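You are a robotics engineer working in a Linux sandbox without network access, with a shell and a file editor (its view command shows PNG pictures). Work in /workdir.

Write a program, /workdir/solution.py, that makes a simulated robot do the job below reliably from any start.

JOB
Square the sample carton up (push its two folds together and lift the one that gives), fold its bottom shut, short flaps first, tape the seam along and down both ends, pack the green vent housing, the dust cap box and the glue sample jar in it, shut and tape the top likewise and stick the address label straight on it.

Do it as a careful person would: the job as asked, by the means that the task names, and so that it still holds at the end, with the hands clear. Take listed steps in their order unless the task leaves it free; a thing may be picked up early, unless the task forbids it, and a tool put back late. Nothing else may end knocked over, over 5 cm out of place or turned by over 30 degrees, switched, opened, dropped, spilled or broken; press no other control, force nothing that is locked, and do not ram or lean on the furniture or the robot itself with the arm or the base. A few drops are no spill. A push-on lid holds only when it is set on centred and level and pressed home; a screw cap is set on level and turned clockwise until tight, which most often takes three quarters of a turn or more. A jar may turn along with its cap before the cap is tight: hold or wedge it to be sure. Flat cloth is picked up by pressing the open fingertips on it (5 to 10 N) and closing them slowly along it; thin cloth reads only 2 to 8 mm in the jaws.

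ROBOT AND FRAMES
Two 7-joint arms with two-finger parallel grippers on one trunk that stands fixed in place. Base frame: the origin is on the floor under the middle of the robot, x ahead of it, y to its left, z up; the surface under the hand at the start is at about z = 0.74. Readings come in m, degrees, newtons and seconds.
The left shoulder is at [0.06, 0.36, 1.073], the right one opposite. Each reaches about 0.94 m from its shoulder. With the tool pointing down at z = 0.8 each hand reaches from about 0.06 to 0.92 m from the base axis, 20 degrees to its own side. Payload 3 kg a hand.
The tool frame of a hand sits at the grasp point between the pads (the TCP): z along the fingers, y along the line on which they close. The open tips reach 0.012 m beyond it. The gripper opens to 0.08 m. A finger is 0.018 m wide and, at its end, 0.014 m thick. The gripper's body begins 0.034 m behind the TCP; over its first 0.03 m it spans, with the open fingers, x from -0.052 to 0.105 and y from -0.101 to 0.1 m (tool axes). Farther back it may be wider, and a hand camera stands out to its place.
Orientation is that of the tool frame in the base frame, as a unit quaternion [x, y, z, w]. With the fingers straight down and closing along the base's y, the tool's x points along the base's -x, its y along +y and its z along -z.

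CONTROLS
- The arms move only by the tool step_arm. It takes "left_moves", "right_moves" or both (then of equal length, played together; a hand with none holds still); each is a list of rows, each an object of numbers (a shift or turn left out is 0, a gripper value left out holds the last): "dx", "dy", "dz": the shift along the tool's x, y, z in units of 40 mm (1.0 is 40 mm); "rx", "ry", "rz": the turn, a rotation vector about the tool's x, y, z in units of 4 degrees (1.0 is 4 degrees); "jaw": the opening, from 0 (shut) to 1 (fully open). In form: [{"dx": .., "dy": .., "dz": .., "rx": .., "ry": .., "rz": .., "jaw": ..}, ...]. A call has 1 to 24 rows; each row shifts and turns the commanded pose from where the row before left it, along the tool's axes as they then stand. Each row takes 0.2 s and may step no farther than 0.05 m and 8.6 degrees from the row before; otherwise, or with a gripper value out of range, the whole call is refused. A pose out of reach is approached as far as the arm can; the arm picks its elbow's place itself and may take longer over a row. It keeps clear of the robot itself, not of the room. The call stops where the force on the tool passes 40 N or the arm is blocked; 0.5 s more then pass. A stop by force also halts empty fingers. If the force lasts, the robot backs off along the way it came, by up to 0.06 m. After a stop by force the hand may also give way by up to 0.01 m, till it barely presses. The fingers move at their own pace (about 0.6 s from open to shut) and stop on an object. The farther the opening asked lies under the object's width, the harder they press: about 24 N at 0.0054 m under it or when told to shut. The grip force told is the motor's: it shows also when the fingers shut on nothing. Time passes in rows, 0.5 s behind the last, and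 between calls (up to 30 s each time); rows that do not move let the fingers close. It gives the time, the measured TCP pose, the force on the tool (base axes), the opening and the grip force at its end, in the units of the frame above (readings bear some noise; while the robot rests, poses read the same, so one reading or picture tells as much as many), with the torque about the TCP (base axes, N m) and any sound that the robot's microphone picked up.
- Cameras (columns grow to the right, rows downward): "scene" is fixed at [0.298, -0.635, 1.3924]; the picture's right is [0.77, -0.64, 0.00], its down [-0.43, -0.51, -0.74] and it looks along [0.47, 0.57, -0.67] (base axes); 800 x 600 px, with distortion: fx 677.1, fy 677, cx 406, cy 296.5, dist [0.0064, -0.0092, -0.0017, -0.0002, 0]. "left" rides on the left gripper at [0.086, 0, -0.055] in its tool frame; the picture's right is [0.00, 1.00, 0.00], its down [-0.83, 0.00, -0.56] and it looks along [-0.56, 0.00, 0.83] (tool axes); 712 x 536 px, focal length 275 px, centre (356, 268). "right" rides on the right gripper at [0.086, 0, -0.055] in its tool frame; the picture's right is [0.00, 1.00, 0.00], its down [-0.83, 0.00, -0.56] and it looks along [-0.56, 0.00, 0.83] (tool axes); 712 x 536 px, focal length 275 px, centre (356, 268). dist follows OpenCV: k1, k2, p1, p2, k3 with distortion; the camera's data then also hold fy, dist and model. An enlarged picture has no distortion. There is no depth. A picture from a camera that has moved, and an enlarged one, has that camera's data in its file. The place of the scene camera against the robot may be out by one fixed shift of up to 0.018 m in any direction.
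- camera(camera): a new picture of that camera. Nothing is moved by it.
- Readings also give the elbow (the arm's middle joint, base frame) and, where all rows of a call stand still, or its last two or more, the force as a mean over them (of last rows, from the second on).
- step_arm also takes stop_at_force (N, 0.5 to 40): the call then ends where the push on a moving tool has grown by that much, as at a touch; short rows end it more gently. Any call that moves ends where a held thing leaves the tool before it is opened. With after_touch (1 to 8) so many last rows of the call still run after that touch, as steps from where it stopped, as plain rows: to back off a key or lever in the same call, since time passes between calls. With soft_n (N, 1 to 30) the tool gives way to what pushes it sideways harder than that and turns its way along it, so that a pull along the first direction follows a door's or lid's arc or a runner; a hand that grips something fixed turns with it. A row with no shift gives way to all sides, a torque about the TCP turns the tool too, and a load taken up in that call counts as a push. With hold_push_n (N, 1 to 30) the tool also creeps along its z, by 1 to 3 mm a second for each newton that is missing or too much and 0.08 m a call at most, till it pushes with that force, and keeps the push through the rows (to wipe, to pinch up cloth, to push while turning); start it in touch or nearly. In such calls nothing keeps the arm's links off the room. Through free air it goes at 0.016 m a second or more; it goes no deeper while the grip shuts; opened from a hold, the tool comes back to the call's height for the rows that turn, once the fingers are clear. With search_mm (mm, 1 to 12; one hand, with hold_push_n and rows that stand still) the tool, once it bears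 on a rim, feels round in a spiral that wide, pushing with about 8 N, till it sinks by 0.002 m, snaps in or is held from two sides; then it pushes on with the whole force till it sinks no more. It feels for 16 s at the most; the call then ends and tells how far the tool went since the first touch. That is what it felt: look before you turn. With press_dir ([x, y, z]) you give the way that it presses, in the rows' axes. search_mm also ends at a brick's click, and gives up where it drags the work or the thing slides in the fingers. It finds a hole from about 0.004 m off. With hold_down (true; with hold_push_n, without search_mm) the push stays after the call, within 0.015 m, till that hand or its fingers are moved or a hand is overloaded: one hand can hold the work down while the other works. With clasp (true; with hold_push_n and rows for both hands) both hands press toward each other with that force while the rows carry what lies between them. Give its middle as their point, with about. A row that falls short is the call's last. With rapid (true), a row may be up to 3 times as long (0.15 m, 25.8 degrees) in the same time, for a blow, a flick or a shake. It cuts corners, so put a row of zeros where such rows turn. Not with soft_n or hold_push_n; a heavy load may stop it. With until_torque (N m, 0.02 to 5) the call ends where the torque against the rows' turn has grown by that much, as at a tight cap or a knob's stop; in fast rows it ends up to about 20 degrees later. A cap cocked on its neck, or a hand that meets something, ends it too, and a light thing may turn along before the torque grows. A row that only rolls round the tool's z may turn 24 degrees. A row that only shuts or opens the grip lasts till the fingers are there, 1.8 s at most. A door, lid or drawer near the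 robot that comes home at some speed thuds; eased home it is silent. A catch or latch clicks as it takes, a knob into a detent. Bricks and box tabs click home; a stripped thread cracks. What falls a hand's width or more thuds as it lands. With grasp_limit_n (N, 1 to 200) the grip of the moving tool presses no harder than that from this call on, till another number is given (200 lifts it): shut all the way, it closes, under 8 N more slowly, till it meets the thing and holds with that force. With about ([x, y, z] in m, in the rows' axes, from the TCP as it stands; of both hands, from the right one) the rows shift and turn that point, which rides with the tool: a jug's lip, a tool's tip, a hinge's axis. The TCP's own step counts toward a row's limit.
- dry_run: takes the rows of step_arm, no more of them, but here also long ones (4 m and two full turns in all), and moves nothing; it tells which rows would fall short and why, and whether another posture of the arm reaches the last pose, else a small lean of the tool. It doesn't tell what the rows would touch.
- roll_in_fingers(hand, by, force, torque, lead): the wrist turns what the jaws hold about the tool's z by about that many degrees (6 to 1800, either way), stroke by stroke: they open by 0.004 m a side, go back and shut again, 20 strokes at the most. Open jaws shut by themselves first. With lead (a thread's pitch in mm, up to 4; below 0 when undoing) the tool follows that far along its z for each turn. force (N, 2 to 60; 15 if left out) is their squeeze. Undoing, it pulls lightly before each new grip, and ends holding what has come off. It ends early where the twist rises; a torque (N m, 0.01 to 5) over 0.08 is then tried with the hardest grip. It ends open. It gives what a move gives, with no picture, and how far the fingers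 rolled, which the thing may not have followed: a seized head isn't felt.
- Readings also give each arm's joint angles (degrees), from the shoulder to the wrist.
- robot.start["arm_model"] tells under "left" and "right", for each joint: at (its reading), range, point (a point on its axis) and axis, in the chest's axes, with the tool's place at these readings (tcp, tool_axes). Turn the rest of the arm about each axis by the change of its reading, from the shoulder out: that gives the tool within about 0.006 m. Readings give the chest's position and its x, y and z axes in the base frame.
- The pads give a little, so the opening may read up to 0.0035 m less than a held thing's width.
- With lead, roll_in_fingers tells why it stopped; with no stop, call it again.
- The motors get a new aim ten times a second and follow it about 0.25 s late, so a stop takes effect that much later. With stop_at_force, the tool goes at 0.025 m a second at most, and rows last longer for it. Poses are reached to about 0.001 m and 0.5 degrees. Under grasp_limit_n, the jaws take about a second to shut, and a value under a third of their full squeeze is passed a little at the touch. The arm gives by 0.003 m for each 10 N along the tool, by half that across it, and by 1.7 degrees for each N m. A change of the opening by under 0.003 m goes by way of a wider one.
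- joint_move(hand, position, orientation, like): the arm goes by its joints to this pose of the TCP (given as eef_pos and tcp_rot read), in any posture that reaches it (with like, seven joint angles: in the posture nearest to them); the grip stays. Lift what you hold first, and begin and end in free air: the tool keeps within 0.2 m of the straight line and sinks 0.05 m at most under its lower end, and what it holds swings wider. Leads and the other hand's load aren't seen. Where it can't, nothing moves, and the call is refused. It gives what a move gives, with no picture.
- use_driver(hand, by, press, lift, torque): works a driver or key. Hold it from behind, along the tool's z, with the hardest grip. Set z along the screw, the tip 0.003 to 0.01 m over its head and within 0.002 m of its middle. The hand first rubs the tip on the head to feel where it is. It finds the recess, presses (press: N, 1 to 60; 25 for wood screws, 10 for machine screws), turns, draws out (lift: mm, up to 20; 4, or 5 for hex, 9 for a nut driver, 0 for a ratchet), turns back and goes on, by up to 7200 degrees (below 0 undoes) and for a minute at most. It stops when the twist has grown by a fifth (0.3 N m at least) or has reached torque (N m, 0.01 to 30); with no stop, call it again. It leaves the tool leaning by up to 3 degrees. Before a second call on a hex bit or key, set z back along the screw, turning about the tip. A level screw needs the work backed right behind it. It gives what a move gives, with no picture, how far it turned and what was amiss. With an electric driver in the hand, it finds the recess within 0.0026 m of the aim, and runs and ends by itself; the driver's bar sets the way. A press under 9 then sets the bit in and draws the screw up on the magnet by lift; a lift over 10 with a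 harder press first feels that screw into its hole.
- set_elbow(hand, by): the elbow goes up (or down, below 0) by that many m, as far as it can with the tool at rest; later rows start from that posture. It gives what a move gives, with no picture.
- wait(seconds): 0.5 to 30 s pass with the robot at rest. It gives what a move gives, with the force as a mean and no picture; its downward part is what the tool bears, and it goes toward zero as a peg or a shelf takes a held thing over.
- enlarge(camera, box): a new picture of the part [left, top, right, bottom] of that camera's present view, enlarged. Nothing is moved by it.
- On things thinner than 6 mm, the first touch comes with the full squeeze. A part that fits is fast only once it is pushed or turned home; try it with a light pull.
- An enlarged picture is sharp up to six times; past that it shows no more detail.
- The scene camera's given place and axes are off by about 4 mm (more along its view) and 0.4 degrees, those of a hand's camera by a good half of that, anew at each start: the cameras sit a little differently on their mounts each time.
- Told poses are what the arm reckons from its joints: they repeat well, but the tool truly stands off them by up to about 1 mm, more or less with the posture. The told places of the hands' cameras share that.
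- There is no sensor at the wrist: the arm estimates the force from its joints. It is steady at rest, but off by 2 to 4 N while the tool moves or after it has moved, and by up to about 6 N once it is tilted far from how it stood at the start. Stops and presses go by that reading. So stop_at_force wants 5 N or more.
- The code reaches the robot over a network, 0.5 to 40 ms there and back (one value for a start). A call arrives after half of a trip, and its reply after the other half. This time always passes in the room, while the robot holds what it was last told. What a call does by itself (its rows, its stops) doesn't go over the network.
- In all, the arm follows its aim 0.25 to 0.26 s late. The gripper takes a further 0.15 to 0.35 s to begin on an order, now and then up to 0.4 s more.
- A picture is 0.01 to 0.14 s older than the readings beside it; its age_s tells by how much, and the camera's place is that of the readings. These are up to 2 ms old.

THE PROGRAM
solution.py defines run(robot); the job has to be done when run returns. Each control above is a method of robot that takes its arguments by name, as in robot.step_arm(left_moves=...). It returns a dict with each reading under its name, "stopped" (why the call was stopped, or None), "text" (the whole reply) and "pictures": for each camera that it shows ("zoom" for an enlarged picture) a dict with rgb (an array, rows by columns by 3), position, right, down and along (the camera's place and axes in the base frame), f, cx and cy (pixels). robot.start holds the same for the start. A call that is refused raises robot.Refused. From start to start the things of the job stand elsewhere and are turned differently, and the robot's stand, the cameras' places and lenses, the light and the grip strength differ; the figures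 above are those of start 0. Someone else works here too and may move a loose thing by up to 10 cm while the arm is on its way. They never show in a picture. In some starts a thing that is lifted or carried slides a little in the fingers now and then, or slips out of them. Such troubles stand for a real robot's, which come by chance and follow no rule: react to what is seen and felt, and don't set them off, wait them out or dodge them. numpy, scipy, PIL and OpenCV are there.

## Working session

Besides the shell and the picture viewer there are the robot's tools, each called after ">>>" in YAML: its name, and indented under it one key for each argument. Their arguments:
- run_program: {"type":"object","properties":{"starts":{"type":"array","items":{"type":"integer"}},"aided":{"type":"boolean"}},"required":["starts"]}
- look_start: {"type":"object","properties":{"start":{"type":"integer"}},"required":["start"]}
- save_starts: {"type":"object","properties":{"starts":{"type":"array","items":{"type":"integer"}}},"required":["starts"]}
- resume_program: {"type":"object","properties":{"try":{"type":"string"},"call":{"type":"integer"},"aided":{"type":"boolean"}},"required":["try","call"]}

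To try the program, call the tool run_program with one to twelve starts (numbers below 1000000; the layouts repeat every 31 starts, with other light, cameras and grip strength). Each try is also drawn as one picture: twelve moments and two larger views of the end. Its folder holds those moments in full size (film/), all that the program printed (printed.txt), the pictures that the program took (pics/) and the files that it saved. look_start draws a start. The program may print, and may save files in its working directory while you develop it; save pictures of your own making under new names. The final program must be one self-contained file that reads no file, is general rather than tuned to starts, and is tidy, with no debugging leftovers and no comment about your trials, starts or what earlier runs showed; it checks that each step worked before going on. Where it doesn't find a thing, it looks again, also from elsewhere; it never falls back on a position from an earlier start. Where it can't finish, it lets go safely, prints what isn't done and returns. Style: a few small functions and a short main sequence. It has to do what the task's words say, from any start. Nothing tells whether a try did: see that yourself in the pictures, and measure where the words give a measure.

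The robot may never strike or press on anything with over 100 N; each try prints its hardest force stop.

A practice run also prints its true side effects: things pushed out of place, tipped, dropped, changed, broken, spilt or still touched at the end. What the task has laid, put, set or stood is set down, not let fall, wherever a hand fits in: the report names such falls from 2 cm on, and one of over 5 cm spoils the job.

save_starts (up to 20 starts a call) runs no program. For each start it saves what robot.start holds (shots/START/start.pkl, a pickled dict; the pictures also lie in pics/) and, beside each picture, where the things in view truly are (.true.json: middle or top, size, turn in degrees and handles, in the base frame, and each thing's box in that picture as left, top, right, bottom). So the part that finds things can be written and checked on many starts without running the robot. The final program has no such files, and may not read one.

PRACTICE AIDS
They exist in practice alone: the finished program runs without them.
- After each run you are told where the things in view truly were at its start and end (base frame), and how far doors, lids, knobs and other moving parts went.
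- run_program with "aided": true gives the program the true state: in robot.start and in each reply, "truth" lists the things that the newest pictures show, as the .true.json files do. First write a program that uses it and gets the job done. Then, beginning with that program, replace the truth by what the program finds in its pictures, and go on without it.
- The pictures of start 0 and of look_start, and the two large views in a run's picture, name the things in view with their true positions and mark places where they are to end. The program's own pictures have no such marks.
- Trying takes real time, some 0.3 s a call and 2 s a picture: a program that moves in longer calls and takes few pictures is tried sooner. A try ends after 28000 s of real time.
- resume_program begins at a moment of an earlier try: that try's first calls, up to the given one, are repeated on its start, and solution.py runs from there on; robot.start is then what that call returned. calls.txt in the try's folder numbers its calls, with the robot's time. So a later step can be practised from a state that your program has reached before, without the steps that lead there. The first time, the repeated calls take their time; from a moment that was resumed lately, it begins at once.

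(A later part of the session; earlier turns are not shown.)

```bash
cd /workdir && ls && cat mk rs sm fl
```

```text
__pycache__
bak
dev
fl
lg
mk
mo
mo2
pics
pr
rs
runs
shots
sm
solution.py
src
start0
tl
v
#!/bin/bash
# mk aid|see [extra dev files] ; env PRE = python appended
cd /workdir; m=$1; shift
if [ $m = aid ]; then cat src/a_base.py src/c_job.py dev/log.py dev/aid.py "$@"; else cat src/a_base.py src/b_see.py src/c_job.py dev/log.py "$@"; fi > solution.py
echo "$PRE" >> solution.py; python3 -m py_compile solution.py
#!/usr/bin/env python3
# rs run stepno|@call [last] [mode] [extra files]: builds solution.py to resume that run; prints the call number
import sys, glob, re, pickle, os, subprocess
os.chdir('/workdir'); a = sys.argv[1:] + ['99', 'see'][len(sys.argv) - 3:]; D = sorted(glob.glob(f'runs/{a[0]}*'))[0]
names = ['find', 'clear', 'square', 'fold the b', 'tape the b', 'turn', 'pack', 'fold the t', 'tape the t', 'stick']
rows = [(int(re.search(r'call (\d+)', l)[1]), next(i for i, n in enumerate(names) if l[3:].startswith(n)), l[l.index('{'):].strip()) for l in open(D + '/log.txt') if l.startswith('==')]
if a[1][0] == '@': call = int(a[1][1:]); _, n, bench = [r for r in rows if r[0] <= call][-1]
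else: call, n, bench = [r for r in rows if r[1] == int(a[1])][0]
A = pickle.load(open(D + '/aims.pkl', 'rb')); aim = A[max(k for k in A if k <= call)]
subprocess.run(['./mk', *a[3:]], env={**os.environ, 'PRE': f"FIRST,LAST,BASE={n},{a[2]},{call};BENCH={bench};AIM={aim};CAL={A.get(-1)}\n" + os.environ.get('PRE', '')}); print(D, 'call', call)
#!/usr/bin/env python3
# sm RUN : one-screen summary of each try of that run
import sys, glob, re
for D in sorted(glob.glob(f'/workdir/runs/{sys.argv[1]}*')):
    L = open(D + '/log.txt').read().split('\n') if glob.glob(D + '/log.txt') else []; n = ''; out = []; big = (0, '')
    for l in L:
        if l.startswith('#'):
            n = l.split()[0]
            for f in re.findall(r' F(-?\d+),(-?\d+),(-?\d+)', l): big = max(big, (round(sum(int(x) ** 2 for x in f) ** .5), n + l.split()[2].split('<')[0]))
        m = re.match(r'   see (.*?) (\d\.\d\d) (.*)', l)
        if m:
            e = re.search(r'(?:err|off) (-?\d+),(-?\d+)', l)
            if float(m[2]) < .68 or e and max(abs(int(e[1])), abs(int(e[2]))) > 5: out.append(n + l[2:])
        elif re.search(r'TROUBLE|FALLEN|NOT INSIDE|JOINT|FAILED|CRASH|Error|see flap ([0-7]\d?|8[01])\.|see tape (?!100,100,100)', l) or l.startswith('   !') and not re.search(r'heard: (rip(, )?|snap)+$', l): out.append(n + ' ' + l.strip()[:170])
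    print(D.split('/')[-1], 'calls', n, 'grip', re.findall(r' g (\d+)', '\n'.join(L))[:1], 'maxF', big, 'snaps', re.findall(r'! (\d+ \w+).*snap', '\n'.join(L)), open(D + '/printed.txt').read()[:300])
    for o in out[:14]: print('   ', o)
#!/usr/bin/env python3
# fl RUNDIR a b: compact log: sightings grouped, only notable moves
import sys,re,glob
D=glob.glob('/workdir/runs/'+sys.argv[1]+'*')[0]; a,b=int(sys.argv[2]),int(sys.argv[3]); n=0; see=[]; keep=sys.argv[4] if len(sys.argv)>4 else 'XXX'
def flush():
    global see
    if see: best=max(see); print(f'  {n} see',best[1],best[2],'|',' '.join(s[0] for s in see))
    see=[]
for l in open(D+'/log.txt'):
    l=l.rstrip()
    m=re.match(r'   see (.*?) (\d\.\d\d) at (.*)',l)
    if not m: flush()
    if l.startswith('#'): n=int(l.split()[0][1:])
    if not a<=n<=b: continue
    if m: see.append((m[2],m[1],m[3]))
    elif not l.startswith('#'): print(re.sub(r' \{.*|; the commanded.*','',l)[:130])
    elif re.search(keep,l.split()[2]): print(re.sub(r' q\(.*|<\w+','',l))
```

```bash
cd /workdir && cat src/a_base.py
```

```text
"""Sets the sample carton up, packs it, tapes it and labels it.

Poses are 4x4 matrices in the base frame; lengths are in metres and angles in degrees.
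A thing's pose lies on the table under its middle.
"""
from contextlib import suppress
from itertools import product

import cv2
import numpy as np
from scipy import ndimage
from scipy.spatial.transform import Rotation


# Geometry

def sin(angle):
    return np.sin(np.radians(angle))


def cos(angle):
    return np.cos(np.radians(angle))


def wrap(angle, period=360):
    return (angle + period / 2) % period - period / 2


def at(x=0.0, y=0.0, z=0.0):
    pose = np.eye(4)
    pose[:3, 3] = x, y, z
    return pose


def turn(vector):
    pose = np.eye(4)
    pose[:3, :3] = cv2.Rodrigues(np.radians(vector))[0]
    return pose


def rx(angle):
    return turn([angle, 0, 0])


def ry(angle):
    return turn([0, angle, 0])


def rz(angle):
    return turn([0, 0, angle])


def relative(origin, pose):
    return np.linalg.inv(origin) @ pose


def transform(pose, points):
    return np.asarray(points) @ pose[:3, :3].T + pose[:3, 3]


def bearing(vector):
    return np.degrees(np.arctan2(vector[1], vector[0]))


def heading(pose):
    """The turn of a pose about the vertical, whatever its tilt."""
    return bearing([pose[0, 0] + pose[1, 1], pose[1, 0] - pose[0, 1]])


def difference(start, end):
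    """The shift and the rotation vector from one pose to another, in the axes of the first."""
    step = relative(start, end)
    return step[:3, 3], Rotation.from_matrix(step[:3, :3]).as_rotvec(degrees=True)


def near(one, other, distance, angle):
    shift, spin = difference(one, other)
    return np.linalg.norm(shift) <= distance and np.linalg.norm(spin) <= angle


def blend(start, end, part):
    shift, spin = difference(start, end)
    return start @ at(*shift * part) @ turn(spin * part)


def sweep(first, last, step=5):
    return np.linspace(first, last, int(np.ceil(abs(last - first) / step)) + 1)


def lattice(low, high, step=0.012):
    return np.array(list(product(*(sweep(a, b, step) for a, b in zip(low, high)))))


def clearance(points, boxes):
    """The least distance from the points to boxes given as (pose, size); below zero inside one."""
    least = 1.0
    for pose, size in boxes:
        beyond = abs(transform(np.linalg.inv(pose), points)) - np.multiply(size, (0.5, 0.5, 1))
        least = min(least, (np.linalg.norm(np.maximum(beyond, 0), axis=1) + np.minimum(beyond.max(1), 0)).min())
    return least


# The robot, the bench and the things of the job

TABLE = 0.74
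DOWN = ry(180)
TIP = 0.012
OPEN = 0.08
GENTLE_GRIP, FULL_GRIP = 24, 200
CAMERA = (0.086, 0.0, -0.055)
ABOVE_ALL = TABLE + 0.30
AT_EASE = [-12, -8, -8, 130, -2, 58, -65]

HALF_LENGTH, HALF_WIDTH, WALL, FLAP = 0.12, 0.08, 0.10, 0.08
RIM_INVERTED, RIM_UPRIGHT = 0.178, 0.099
LONG_CREASE, LID = 0.004, 0.006
UPRIGHT, FLARED, AJAR, SHUT = 0, -51, 54, 90
TAPE, FAR_TAIL, NEAR_TAIL = 0.048, 0.045, 0.042
WORK = at(0.645, -0.16, TABLE) @ rz(70)

HOUSING, BOX, JAR = "vent housing", "dust cap box", "glue jar"
FLAT, CARTON, GUN, LABEL, NEIGHBOUR = "flat carton", "carton", "tape gun", "label", "next workplace"
GOODS = {HOUSING: (0.11, 0.054, 0.03), BOX: (0.09, 0.05, 0.036), JAR: (0.047, 0.047, 0.045)}
GRIP_HEIGHT = {HOUSING: 0.026, BOX: 0.033, JAR: 0.036}
GUN_LEAN = 11
GUN_GRIP = at(-0.076, -0.025, 0.031) @ ry(-GUN_LEAN) @ DOWN
FEEDER_HEIGHT = 0.075


class Failed(Exception):
    """A step did not have the result that it should have."""


class OutOfReach(Failed):
    """An arm did not get to a pose."""


def require(condition, complaint):
    if not condition:
        raise Failed(complaint)


# Moving

class Hand:
    """One arm; side is 1 for the left and -1 for the right."""

    def __init__(self, arms, name, side):
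        self.arms, self.name, self.side = arms, name, side
        self.shoulder = np.array([0.06, 0.36 * side, 1.073])
        self.aim, self.camera, self.gain = self.pose(), CAMERA, 1.0

    def read(self, what):
        return self.arms.reply[f"{self.name}_{what}"]

    def pose(self):
        return at(*self.read("eef_pos")) @ turn(Rotation.from_quat(self.read("tcp_rot")).as_rotvec(degrees=True))

    def lag(self):
        """How far something holds the hand off its aim."""
        return self.pose()[:3, 3] - self.aim[:3, 3]

    def winding(self, pose):
        """How far the wrist is turned from the middle of its range at this pose."""
        return wrap(heading(pose @ DOWN) - bearing(pose[:3, 3] - self.shoulder) + 45 * self.side)

    def reach_to_spare(self, pose):
        x, y, z = transform(np.linalg.inv(pose), self.shoulder)
        return 0.712 - np.hypot(np.hypot(x, y) - 0.088, z + 0.207)

    def within_reach(self, pose):
        """The pose, drawn toward the shoulder if the arm would be stretched there."""
        while self.reach_to_spare(pose) < 0.01:
            pose = at(*(self.shoulder - pose[:3, 3])[:2] / 150) @ pose
        return pose

    def route(self, goal, height):
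        """Up, across and down, with the wrist turning the way that its range allows."""
        start, end = (at(z=max(0, height - pose[2, 3])) @ pose for pose in (self.aim, goal))
        first, last = self.winding(start), self.winding(end)
        middle = blend(start, end, 0.5)
        if abs(last - first) > 120:
            middle = at(*middle[:3, 3]) @ rz(heading(start @ DOWN) + (last - first) / 2) @ DOWN
        return [*map(self.within_reach, (start, middle, end)), goal]

    def move(self, *poses, **options):
        return self.arms.play({self: poses}, **options)

    def travel(self, goal, height=ABOVE_ALL, **options):
        self.move(*self.route(goal, height), **options)
        self.settle()

    def lower_to(self, pose):
        """Comes straight down to a pose; tells whether it got there without a touch."""
        above = at(z=(self.aim - pose)[2, 3] * 0.8) @ pose
        return not self.move(above, pose, step=0.005, hold=1, stop_at_force=10) or near(self.aim, pose, 0.004, 3)

    def settle(self):
        """In free air: counts the next move from where the hand really is."""
        self.aim = self.pose()

    def open(self, width=OPEN):
        self.move(self.aim, jaw=width)
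        return self.read("opening")

    def grip(self, force=FULL_GRIP):
        self.move(self.aim, jaw=0, hold=3, grasp_limit_n=force)
        return self.read("opening")

    def rise(self):
        for _ in range(12):
            with suppress(OutOfReach):
                return self.move(self.route(self.aim, ABOVE_ALL)[0], step=0.025)

    def park(self):
        """Takes the hand out of the way and the arm back into an easy posture."""
        place = at(0.52, 0.54 * self.side - 0.02, 1.06) @ rz(-45 * self.side) @ DOWN
        try:
            self.travel(place)
        except OutOfReach:
            self.rise()
        if not near(self.aim, place, 0.02, 10) or abs(np.subtract(self.read("joint angles"), AT_EASE)).max() > 35:
            self.arms.reply = self.arms.robot.joint_move(hand=self.name, position=place[:3, 3].tolist(), like=AT_EASE,
                                                         orientation=Rotation.from_matrix(place[:3, :3]).as_quat().tolist())
            self.settle()

    def rows(self, poses, jaw):
        rows = []
        for pose in poses:
            shift, spin = difference(self.aim, pose)
            row = dict(zip(("dx", "dy", "dz", "rx", "ry", "rz"), np.r_[shift / 0.04, spin / 4].round(6).tolist()))
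            rows.append(row if jaw is None else {**row, "jaw": min(1.0, float(jaw) / OPEN)})
            self.aim = pose
        return rows

    def look(self):
        return View(self.arms.robot.camera(camera=self.name)["pictures"][self.name], self)


class Arms:
    """Both arms, with the robot's latest reply and the sounds that it has heard."""

    def __init__(self, robot):
        self.robot, self.reply, self.heard = robot, robot.start, ""
        self.hands = self.left, self.right = Hand(self, "left", 1), Hand(self, "right", -1)

    def other(self, hand):
        return self.right if hand is self.left else self.left

    def play(self, paths, jaw=None, step=0.045, hold=0, **options):
        """Takes the hands through their poses together; tells whether a touch ended the move."""
        current, track = [hand.aim for hand in paths], []
        for goals in zip(*paths.values()):
            gaps = [difference(a, b) for a, b in zip(current, goals)]
            count = int(max(max(np.linalg.norm(s) / step, np.linalg.norm(r) / 8) for s, r in gaps) + 0.999)
            track += [[blend(a, b, (i + 1) / count) for a, b in zip(current, goals)] for i in range(count)]
            current = goals
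        track += [current] * max(hold, not track)
        for i in range(0, len(track), 24):
            moves = {f"{hand.name}_moves": hand.rows(poses, jaw) for hand, poses in zip(paths, zip(*track[i:i + 24]))}
            self.reply = self.robot.step_arm(**moves, **options)
            text, stopped = self.reply["text"], self.reply["stopped"]
            self.heard += "".join(line for line in text.splitlines() if line.startswith("heard"))
            if stopped or "out of reach" in text:
                for hand in paths:
                    hand.settle()
                if not stopped:
                    raise OutOfReach("a pose is out of reach")
                require("as was asked" in stopped, stopped)
                return True
        return False

    def both(self, pose_of, *stations, **options):
        """Moves both hands through pose_of(side, *station) for each station."""
        return self.play({hand: [pose_of(hand.side, *s) for s in stations] for hand in self.hands}, **options)

    def travel(self, pose_of, station, height=ABOVE_ALL, **options):
        """Takes both hands to a station; they keep apart while they turn."""
        left, right = (hand.route(pose_of(hand.side, *station), height) for hand in self.hands)

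        def apart(route, other):
            gaps = [a[:2, 3] - b[:2, 3] for a, b in zip(route[:3], other)]
            wide = [at(*gap * max(0, 0.155 / np.linalg.norm(gap) - 0.5)) @ pose for gap, pose in zip(gaps, route)]
            return route[:1] + wide + route[2:]

        self.play({self.left: apart(left, right), self.right: apart(right, left)}, **options)
        for hand in self.hands:
            hand.settle()

    def wait(self, seconds):
        self.reply = self.robot.wait(seconds=seconds)


def abreast(side, tilt, edge=0.009):
    """Both fingertips side by side along x, one of their edges at the origin; the hand leans toward side * y."""
    return rx(-side * tilt) @ rz(-side * 90) @ DOWN @ at(edge, 0, -TIP)


def viewpoint(target, towards, distance, slant=20):
    """The hand pose whose camera sees the target from a distance, slant degrees off the vertical."""
    return at(*target) @ rz(towards) @ ry(-slant) @ at(z=distance) @ ry(20) @ DOWN @ at(*np.negative(CAMERA))
```

```bash
cd /workdir && cat src/c_job.py | head -420
```

```text
# Handling the goods

HAND_OUTLINE = np.vstack([
    lattice((-0.009, 0.04, TIP), (0.009, 0.054, TIP)), lattice((-0.009, -0.054, TIP), (0.009, -0.04, TIP)),
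    lattice((-0.01, 0.064, -0.025), (0.01, 0.064, -0.025)), lattice((-0.01, -0.064, -0.025), (0.01, -0.064, -0.025)),
    lattice((-0.021, -0.102, -0.06), (0.021, 0.102, -0.034), 0.026),
    lattice((-0.052, -0.015, -0.078), (-0.052, 0.015, -0.042), 0.018),
    lattice((0.072, -0.017, -0.043), (0.107, 0.017, -0.043), 0.018), lattice((-0.04, -0.04, -0.15), (0.04, 0.04, -0.11), 0.04)])
PACK_TILT = 30
ANY_TILT = (0, -12, -24, 15, 30)
PACKED = {HOUSING: (-0.01, 0.03, 0.04, 24), BOX: (-0.009, -0.006, 0.037, 2), JAR: (-0.049, 0.002, 0.041, 5)}
OPEN_CARTON = [(WORK, (0.28, 0.25, 0.15))]
STANDING = {(HOUSING, ON_SIDE): (0.03, 0.05), (BOX, ON_END): (0.036, 0.09), (GUN, ON_SIDE): (0.048, 0.108)}
BENCH_FRONT = 0.545


def obstacles(bench, without=()):
    boxes = [(bench[name], size) for name, size in GOODS.items() if name in bench and name not in without]
    return boxes + OPEN_CARTON * (CARTON in bench) + [
        (bench[LABEL] @ at(0.026), (0.118, 0.12, FEEDER_HEIGHT)), (bench[LABEL], (0.114, 0.076, FEEDER_HEIGHT)),
        (bench[GUN], (0.108, 0.108, 0.055)), (bench[GUN] @ at(-0.036, -0.03), (0.31, 0.045, 0.048)),
        (bench[NEIGHBOUR] @ at(y=0.295), (0.6, 0.4, 0.04))]


def grasp(name, spin, tilt):
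    return rz(spin) @ at(z=GRIP_HEIGHT[name]) @ ry(tilt) @ DOWN


def margin(hand, pose, boxes):
    """The lesser of the room and the reach that the open hand has to spare at a pose."""
    spare = min(hand.reach_to_spare(pose), (150 - abs(hand.winding(pose))) / 1000, 0.02)
    return spare if spare < 0 else min(spare, clearance(transform(pose, HAND_OUTLINE), boxes))


def best_grasp(hands, bench, name, tilts):
    """The margin, the hand and the pose (relative to the good) of the best grasp."""
    boxes, options = obstacles(bench, [name]), []
    for hand, spin, tilt in product(hands, range(0, 360, 15 if is_round(bench, name) else 90 if name == JAR else 180), tilts):
        hold = grasp(name, spin, tilt)
        room = margin(hand, bench[name] @ hold, boxes)
        effort = abs(tilt) / 4000 + abs(hand.winding(bench[name] @ hold)) / 50000 - 0.012 * hand.side
        options.append((min(room, 10 * room - 0.045) - effort, room, hand, hold))
    return max(options, key=lambda option: option[0])[1:]


def footprint(pose, name):
    length, width, _ = GOODS[name]
    return transform(pose, lattice((-length / 2, -width / 2, 0), (length / 2, width / 2, 0), 0.028))


def support(bench, outline):
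    """How far a good is from tipping over an edge of the wooden top."""
    return min(outline[:, 0].min() - BENCH_FRONT, bench[NEIGHBOUR][1, 3] - 0.018 - outline[:, 1].mean())


def room_at(bench, name, pose):
    outline = footprint(pose, name)
    return min(clearance(outline, obstacles(bench, [name])), 3 * support(bench, outline))


def free_spot(arms, bench, name, hand, hold, border):
    """A place with room round it, left of the border if the hand reaches so far, from which the good can be packed."""
    earlier = [other for other in list(GOODS)[:list(GOODS).index(name)] if other in bench]
    boxes, boxes_later, options = obstacles(bench, [name]), obstacles(bench, [name, *earlier]) + OPEN_CARTON, []
    keep_free = [transform(bench[other] @ best_grasp([arms.left], bench, other, [PACK_TILT])[2], HAND_OUTLINE) for other in earlier]
    for x, y, spin in product(sweep(0.58, 0.82, 0.024), sweep(0.0, min(0.384, bench[NEIGHBOUR][1, 3] - 0.028), 0.024), range(0, 360, 30)):
        spot = at(x, y, TABLE) @ rz(spin)
        outline = footprint(spot, name)
        room = min(clearance(outline, boxes) * 0.7, 2 * support(bench, outline), margin(hand, spot @ hold, boxes))
        if room > 0:
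            packing = min([max(margin(arms.left, spot @ grasp(name, way, PACK_TILT), boxes_later) for way in (0, 180))]
                          + [clearance(points, [(spot, GOODS[name])]) for points in keep_free])
            room = min(room, max(packing, 0.004), np.interp(outline[:, 1].min() - border, [-0.2, 0, 0.008], [0, 0.002, 0.016]))
        effort = np.linalg.norm(spot[:2, 3] - (0.6, 0.3)) / 100 + abs(hand.winding(spot @ hold)) / 1e5
        options.append((min(room, 10 * room - 0.04) - effort, spot))
    return max(options, key=lambda option: option[0])[1]


def approach(bench, name, hand, hold, rises=(0.085, 0.03)):
    """Comes down over a thing, looking at each rise; tells whether it has stayed where it was."""
    places = [bench[name]]
    for rise, height in zip(rises, (ABOVE_ALL, TABLE)):
        hand.travel(hand.within_reach(at(z=rise) @ bench[name] @ hold), height, jaw=OPEN)
        here = hand.aim
        places.append(find(bench, name, hand))
        if not (near(*places[-2:], 0.012, 6) and near(here, hand.aim, 0.001, 1)):
            return False
    bench[name] = places[1]
    return True


def poke(hands, way, boxes):
    """The hand and the poses with which the shut fingertips best follow a way."""
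    def ease(option):
        hand, poses = option
        return min(margin(hand, pose, boxes) - pose[2, 2] / 20 - abs(hand.winding(pose)) / 20000 for pose in poses)

    turns = [rz(spin) @ ry(tilt) @ DOWN @ at(z=-TIP) for tilt, spin in product((0, 25, -25), range(0, 360, 15))]
    hand, poses = max(product(hands, ([at(*point) @ tips for point in way] for tips in turns)), key=ease)
    hand.arms.other(hand).park()
    hand.travel(hand.within_reach(at(z=0.05) @ poses[0]), jaw=0, hold=3)
    return hand, poses


def slide(hands, way, boxes, once_pressed=lambda: None):
    """Presses the shut fingertips on a thing's top and draws it along the table."""
    hand, poses = poke(hands, way, boxes)
    hand.move(at(z=-0.006) @ poses[0], step=0.003, stop_at_force=6)
    pressed = at(z=(hand.pose() - poses[0])[2, 3] - 0.0035)
    once_pressed()
    hand.move(*(pressed @ pose for pose in poses), at(z=0.01) @ pressed @ poses[-1], step=0.007)
    hand.move(hand.within_reach(at(z=0.07) @ hand.aim), jaw=OPEN, hold=2)


def slide_free(arms, bench, name):
    """Draws a hemmed-in good into the open."""
    shift = max((at(0.05 * cos(way), 0.05 * sin(way)) for way in range(60, 301, 15)), key=lambda s: room_at(bench, name, s @ bench[name]))
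    top = transform(bench[name], (0, 0, GOODS[name][2]))
    slide(arms.hands, [top, transform(shift, top)], obstacles(bench, [name]))
    bench[name] = shift @ bench[name]
    arms.right.park()
    find(bench, name, arms.left)


def topple(hands, pose, thickness, height, boxes):
    """Tips a thing that stands on its edge over toward its -y; the fingertips follow its upper edge."""
    arc = [transform(pose @ at(y=0.013 - thickness / 2) @ rx(angle), (0, thickness, height - 0.012)) for angle in sweep(0, 50, 10)]
    hand, poses = poke(hands, [arc[0] + 0.016 * pose[:3, 1], *arc], boxes)
    hand.move(*poses, step=0.006)
    hand.rise()


def recover(arms, bench, name):
    """Finds a good that has been lost, and tips it over if it stands on its edge."""
    for _ in range(4):
        arms.right.park()
        if not find_fallen(bench, name, arms.left):
            return require(CARTON in bench and find_inside(bench, name, arms.left), f"the {name} is not to be seen")
        size = STANDING.get((name, bench[name, LIE]))
        if not size or CARTON in bench and is_inside(bench[name]):
            return
        pose = max((bench[name] @ rz(spin) for spin in (0, 180)), key=lambda p: room_at(bench, name, p @ at(y=-0.05)))
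        topple(arms.hands, pose, *size, obstacles(bench, [name]))
    raise Failed(f"the {name} does not tip over")


def pick_up(arms, bench, name, hands, tilts):
    """Takes hold of a good; gives the hand and its pose relative to the good."""
    for _ in range(6):
        room, hand, hold = best_grasp(hands, bench, name, tilts)
        require(room > 0, f"no room to grasp the {name}")
        arms.other(hand).park()
        if approach(bench, name, hand, hold) and hand.lower_to(bench[name] @ hold):
            if 0.03 < hand.grip(GENTLE_GRIP) < 0.056:
                return hand, hold
            hand.open()
    raise Failed(f"could not grasp the {name}")


def require_held(hand, name):
    require(hand.read("opening") > 0.012, f"the {name} has slipped out of the fingers")


def set_aside(arms, bench, name, border):
    for _ in range(3):
        if best_grasp(arms.hands, bench, name, ANY_TILT)[0] < 0.004:
            slide_free(arms, bench, name)
    hand, hold = pick_up(arms, bench, name, arms.hands, ANY_TILT)
    spot = free_spot(arms, bench, name, hand, hold, border)
    hand.travel(at(z=0.025) @ spot @ hold, TABLE + GRIP_HEIGHT[name] + 0.095, step=0.025)
    require_held(hand, name)
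    hand.move(spot @ hold, step=0.004, stop_at_force=8)
    hand.open()
    hand.move(at(z=0.085) @ hand.aim)
    bench[name] = spot
    find(bench, name, hand)


def clear_work_area(arms, bench):
    """Moves the goods that lie where the carton and the hands will be."""
    for _ in range(9):
        border = max(0.06, squaring_place(bench)[1, 3] + 0.27)
        in_the_way = [name for name in GOODS if footprint(bench[name], name)[:, 1].min() < border - 0.005]
        if not in_the_way:
            return
        name = max(in_the_way, key=lambda n: min(best_grasp(arms.hands, bench, n, (0, -12))[0], 0.01) + bench[n][1, 3] / 100)
        attempt(set_aside, arms, bench, name, border, mend=lambda: recover(arms, bench, name))
    raise Failed("the goods are still in the way")


def inside(x, y, z, lean=0):
    """A grasp point in the open carton: the tilt lifts the camera over one wall, the lean lets the hand near an end."""
    return WORK @ at(x, y, z) @ rx(lean) @ ry(PACK_TILT) @ DOWN


def make_room(hand):
    """Lowers the shut fingers beside the housing and opens them, which slides it toward the carton's end."""
    hand.move(inside(-0.018, -0.011, 0.085), jaw=0, hold=3)
    require(not hand.move(inside(-0.018, -0.011, 0.027), step=0.005, stop_at_force=6), "there is no room beside the housing")
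    for width in sweep(0.016, OPEN, 0.016):
        require(hand.open(width) > width - 0.004, "the housing does not slide")


def set_down_inside(hand, bench, name):
    x, y, z, lean = PACKED[name]
    hand.move(inside(x, y, z + 0.04, lean), step=0.02)
    require_held(hand, name)
    hand.move(inside(x, y, z, lean), step=0.004, stop_at_force=8)
    hand.open(0.066)
    bench[name] = WORK @ at(x, y, hand.aim[2, 3] - TABLE - GRIP_HEIGHT[name] + 0.002)
    hand.move(inside(x, y, 0.085, lean), step=0.015)


def carry_in(arms, bench, name):
    for other in [name, *GOODS, name]:
        if other in bench and best_grasp([arms.left], bench, name, [PACK_TILT])[0] < 0.004:
            attempt(set_aside, arms, bench, other, 0.08, mend=lambda: recover(arms, bench, other))
    hand, _ = pick_up(arms, bench, name, [arms.left], [PACK_TILT])
    hand.travel(inside(0.2, 0, 0.21), TABLE + 0.21, step=0.03)
    hand.move(inside(-0.009, 0, 0.21, 2), inside(-0.009, 0, 0.12, 2), step=0.03)
    set_down_inside(hand, bench, name)


def move_inside(hand, bench, name):
    """Grasps a good where it lies in the carton, the box by its end, and sets it down in its place."""
    x, y, z = relative(WORK, bench[name])[:3, 3]
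    half = GOODS[name][0] / 2 - 0.012
    x = np.clip(np.clip(x - half * (name == BOX), -0.05, -0.009), x - half, x + half)
    y, lean = np.clip(y, -0.012, 0.03), np.interp(y, [-0.006, 0.012, 0.03], [3, 8, 24])
    hand.travel(inside(x, y, 0.085 + 0.03 * (name == JAR), lean), TABLE, jaw=0.074, hold=2)
    hand.lower_to(inside(x, y, z + GRIP_HEIGHT[name], lean))
    require(hand.grip(GENTLE_GRIP) > 0.025, f"could not grasp the {name} in the carton")
    hand.move(at(z=0.01) @ hand.aim, step=0.005)
    set_down_inside(hand, bench, name)


def put_in(arms, bench, name):
    hand, fell_in = arms.left, is_inside(bench[name])
    if not fell_in:
        carry_in(arms, bench, name)
    if fell_in or name == BOX:
        move_inside(hand, bench, name)
    if name == HOUSING:
        make_room(hand)
    hand.move(inside(-0.02, 0, 0.11, 2), inside(-0.02, 0, 0.24), step=0.025)
    require(find_inside(bench, name, hand), f"the {name} is not in the carton")


def pack(arms, bench):
    flare(arms)
    for name in GOODS:
        attempt(put_in, arms, bench, name, mend=lambda: recover(arms, bench, name))
        del bench[name]
    attempt(bring_to_work, arms, bench, RIM_UPRIGHT, FLARED)


# Squaring the carton up; the flat carton's pose lies under its lowest wall, with +y toward that wall's fold

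AGAINST_STOP = at(0, 0.007)


def squaring_place(bench):
    """Where the flat carton and the hands at its folds keep clear of the feeder and the gun."""
    area = np.vstack([lattice((-0.13, -0.28, 0), (0.13, 0.12, 0), 0.02), lattice((-0.103, -0.32, 0), (0.103, 0.17, 0), 0.02),
                      lattice((-0.017, -0.42, 0.03), (0.017, -0.34, 0.03), 0.02), lattice((-0.13, 0.12, 0.07), (0.13, 0.19, 0.07), 0.02)])
    boxes = obstacles(bench, GOODS)
    places = [at(x, y, TABLE) for x, y in product((0.645, 0.635, 0.625, 0.615), sweep(-0.25, -0.09, 0.005))]
    return max(places, key=lambda place: min(clearance(transform(place, area), boxes), 0.02)
               - np.linalg.norm(place[:2, 3] - (0.66, -0.22)) / 20)


def drag_into_place(arms, bench):
    hand, place = arms.right, squaring_place(bench)

    def over(flat, z):
        return flat @ at(0, -0.11, z + TIP) @ DOWN

    for _ in range(7):
        hand.travel(viewpoint(transform(bench[FLAT], (0, -0.08, 0)), 0, 0.33), jaw=OPEN)
        flat = find(bench, FLAT, hand)
        if near(flat, place, 0.01, 2.5):
            return
        hand.travel(over(flat, 0.022), TABLE + 0.15)
        hand.move(over(flat, 0.007), step=0.004, hold=1)
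        hand.move(*(over(blend(flat, place, part), 0.007) for part in sweep(0, 1, 0.06)), step=0.01, hold=1)
        bench[FLAT] = place
    raise Failed("the flat carton does not slide into place")


def at_fold(side, flat, angle, push, lift=0.0):
    """The fingertips' edges on the folds' creases when the end walls stand at an angle.

    The left hand is the stop; push is how far the right hand aims into its fold.
    """
    if side > 0:
        tilt = np.interp(angle, [20, 65], [10, 34])
        z = 0.018 * sin(tilt) + np.interp(angle, [4, 10, 30], [-0.0005, 0.0012, 0.003])
        return flat @ at(0, HALF_LENGTH + 0.003 * sin(angle), z + lift) @ abreast(1, tilt)
    y, z = push - HALF_LENGTH - 2 * HALF_WIDTH * cos(angle), 0.003 + 2 * HALF_WIDTH * sin(angle)
    return flat @ at(0, y, z + lift) @ abreast(-1, np.interp(angle, [10, 60], [20, 0]))


def break_open(arms, flat):
    """Pushes the two folds together and lifts the one that gives."""
    def arc(first, last, push=0.018):
        return [(flat, a, np.interp(a, [8, 25, 50, 90], [push, 0.011, 0.007, 0.005]))
                for a in sweep(first, last, 2 if last < 30 else 4)]

    arms.travel(at_fold, (flat, 2, -0.022, 0.02), TABLE + 0.15, jaw=0.05)
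    arms.both(at_fold, *((flat, 2, -0.022, lift) for lift in (0.004, 0.003, 0.002, 0.001, 0)), step=0.004)
    for push in (0.018, 0.022, 0.026):
        arms.both(at_fold, (flat, 2, -0.022), (flat, 2, 0.008), (flat, 4, push), step=0.004, hold=2)
        arms.both(at_fold, *arc(6, 28, push), hold=1)
        if arms.left.lag()[1] - arms.right.lag()[1] < 0.015:
            arms.both(at_fold, *arc(32, 84), hold=10)
            arms.both(at_fold, *arc(80, 32))
            arms.right.move(at_fold(-1, flat, 24, -0.02), at_fold(-1, flat, 24, -0.02, 0.1), step=0.015)
            return
        arms.both(at_fold, *arc(28, 2, 0.004))
    raise Failed("the folds do not give")


def overbend(arms, flat):
    """Takes the end walls well past upright, so that they spring back to about square."""
    def corner(angle, inset, rise):
        return flat @ at(0, inset - HALF_LENGTH - 2 * HALF_WIDTH * cos(angle), rise + 2 * HALF_WIDTH * sin(angle))

    def hook(side, angle, push):
        if side > 0:
            return at_fold(side, flat, angle, push)
        tilt = np.interp(angle, [60, 86], [14, 8])
        return corner(angle, push + 0.001 - 0.003 * sin(angle), -0.004) @ rx(tilt) @ DOWN @ at(0, OPEN / 2, -TIP)

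    def on_top(angle, rise):
        return corner(angle, 0.078, rise) @ rx(4) @ DOWN @ at(0, -OPEN / 2, -TIP)

    arms.right.travel(hook(-1, 18, -0.014), TABLE + 0.17, jaw=OPEN)
    arms.both(hook, *((a, np.interp(a, [18, 30, 90], [0, 0.006, 0.004])) for a in sweep(18, 86, 4)))
    arms.right.move(on_top(86, 0.001), step=0.003, hold=2)
    require(arms.right.lag()[2] > 0.002, "the walls have not come up")
    arms.left.move(at(0, 0.02, 0.04) @ arms.left.aim, flat @ at(0, 0.16, 0.15) @ abreast(1, 20), flat @ at(0, 0.32, 0.2) @ abreast(1, 20))
    arms.right.move(*(on_top(a, 0.001) for a in sweep(88, 128, 3)))
    arms.wait(8)
    arms.right.move(*(on_top(a, np.interp(a, [68, 100], [0.014, 0.004])) for a in sweep(124, 68, 4)))


def upend(arms, flat):
    """Clasps the lying tube by its end walls, which squares it, and stands it up with its bottom flaps on top."""
    tube = flat @ at(0, -0.019)

    def clasp(side, z, half, roll=0):
        return tube @ at(z=z) @ ry(roll - 33) @ at(0, side * half) @ abreast(side, 46)

    arms.travel(clasp, (0.17, 0.19), TABLE + 0.22, jaw=0.04)
    arms.both(clasp, (0.081, 0.155), step=0.02)
    arms.both(clasp, (0.081, 0.118), step=0.005, hold=1)
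    require(arms.left.lag()[1] - arms.right.lag()[1] > 0.005, "the carton is not between the hands")
    arms.both(clasp, *((0.166, 0.118, roll) for roll in sweep(0, 90)), step=0.02)
    arms.both(clasp, (0.132, 0.118, 90), (0.132, 0.15, 90), step=0.008)
    arms.both(clasp, (0.22, 0.18, 65))
    return tube


def open_up(arms, bench):
    arms.left.park()
    drag_into_place(arms, bench)
    break_open(arms, bench[FLAT] @ AGAINST_STOP)
    overbend(arms, bench[FLAT] @ AGAINST_STOP)


def square_up(arms, bench):
    attempt(open_up, arms, bench)
    bench[CARTON] = upend(arms, bench[FLAT] @ AGAINST_STOP)
    attempt(bring_to_work, arms, bench, RIM_INVERTED)


# Folding; the standing carton's +y runs along the seam toward the left hand, and rim is its short creases' height


def bring_to_work(arms, bench, rim, flap=UPRIGHT):
    """Carries the open carton to the work place by its two short flaps."""
    def pinch(side, carton, rise):
        return carton @ at(0, side * (HALF_LENGTH + 0.0015), rim + rise) @ rx(-side * 8) @ at(z=0.062) @ DOWN @ rz(90 + 90 * side)

    for _ in range(3):
        start = find_carton(arms, bench, rim, flap)
        arms.travel(pinch, (start, 0.05), jaw=0.06)
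        arms.both(pinch, (start, 0), step=0.02)
        arms.both(pinch, (start, 0), jaw=0, grasp_limit_n=FULL_GRIP)
        held = all(hand.read("opening") > 0.001 for hand in arms.hands)
        if held:
            arms.both(pinch, *((blend(start, WORK, part), 0.005) for part in sweep(0, 1, 0.06)), (WORK, 0), hold=2)
            held = all(hand.read("opening") > 0.001 for hand in arms.hands)
        bench[CARTON] = WORK if held else start
        arms.play({hand: [hand.aim] for hand in arms.hands}, jaw=0.04)
        arms.play({hand: [at(z=0.05) @ hand.aim] for hand in arms.hands})
        if held:
            return
    raise Failed("could not carry the carton by its flaps")


def on_flap(side, crease, half, angle, radius, tilt, pad=False):
    """The inner fingertip on a flap that is bent inward by an angle, the hand leaning outward."""
    y = half - radius * sin(angle) + 0.003 * cos(angle) * (not pad)
    z = radius * cos(angle) + 0.003 * sin(angle) * (not pad)
    finger = OPEN / 2 + np.interp(angle + tilt, [80, 110], [0.014, 0]) * (not pad)
    return crease @ at(0, side * y, z) @ rx(-side * tilt) @ DOWN @ at(0, side * finger, -TIP)


def fold_short_flaps(arms, carton, rim):
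    """Bends them far into the carton and holds them there, so that they spring back to level."""
    def outside(side, y, z):
        return carton @ at(0, side * y, rim + z) @ DOWN @ rz(90 + 90 * side)

    def push(side, angle):
        radius, tilt = np.interp(angle, [0, 70, 100], [0.045, 0.038, 0.028]), np.interp(angle, [10, 80, 120], [0, 10, 5])
        return on_flap(side, carton @ at(z=rim), HALF_LENGTH, angle, radius, tilt) @ rz(90 + 90 * side)

    arms.travel(outside, (0.148, 0.112), TABLE + rim + 0.112, jaw=0, hold=2)
    arms.both(outside, (0.148, 0.072), (0.178, 0.057))
```

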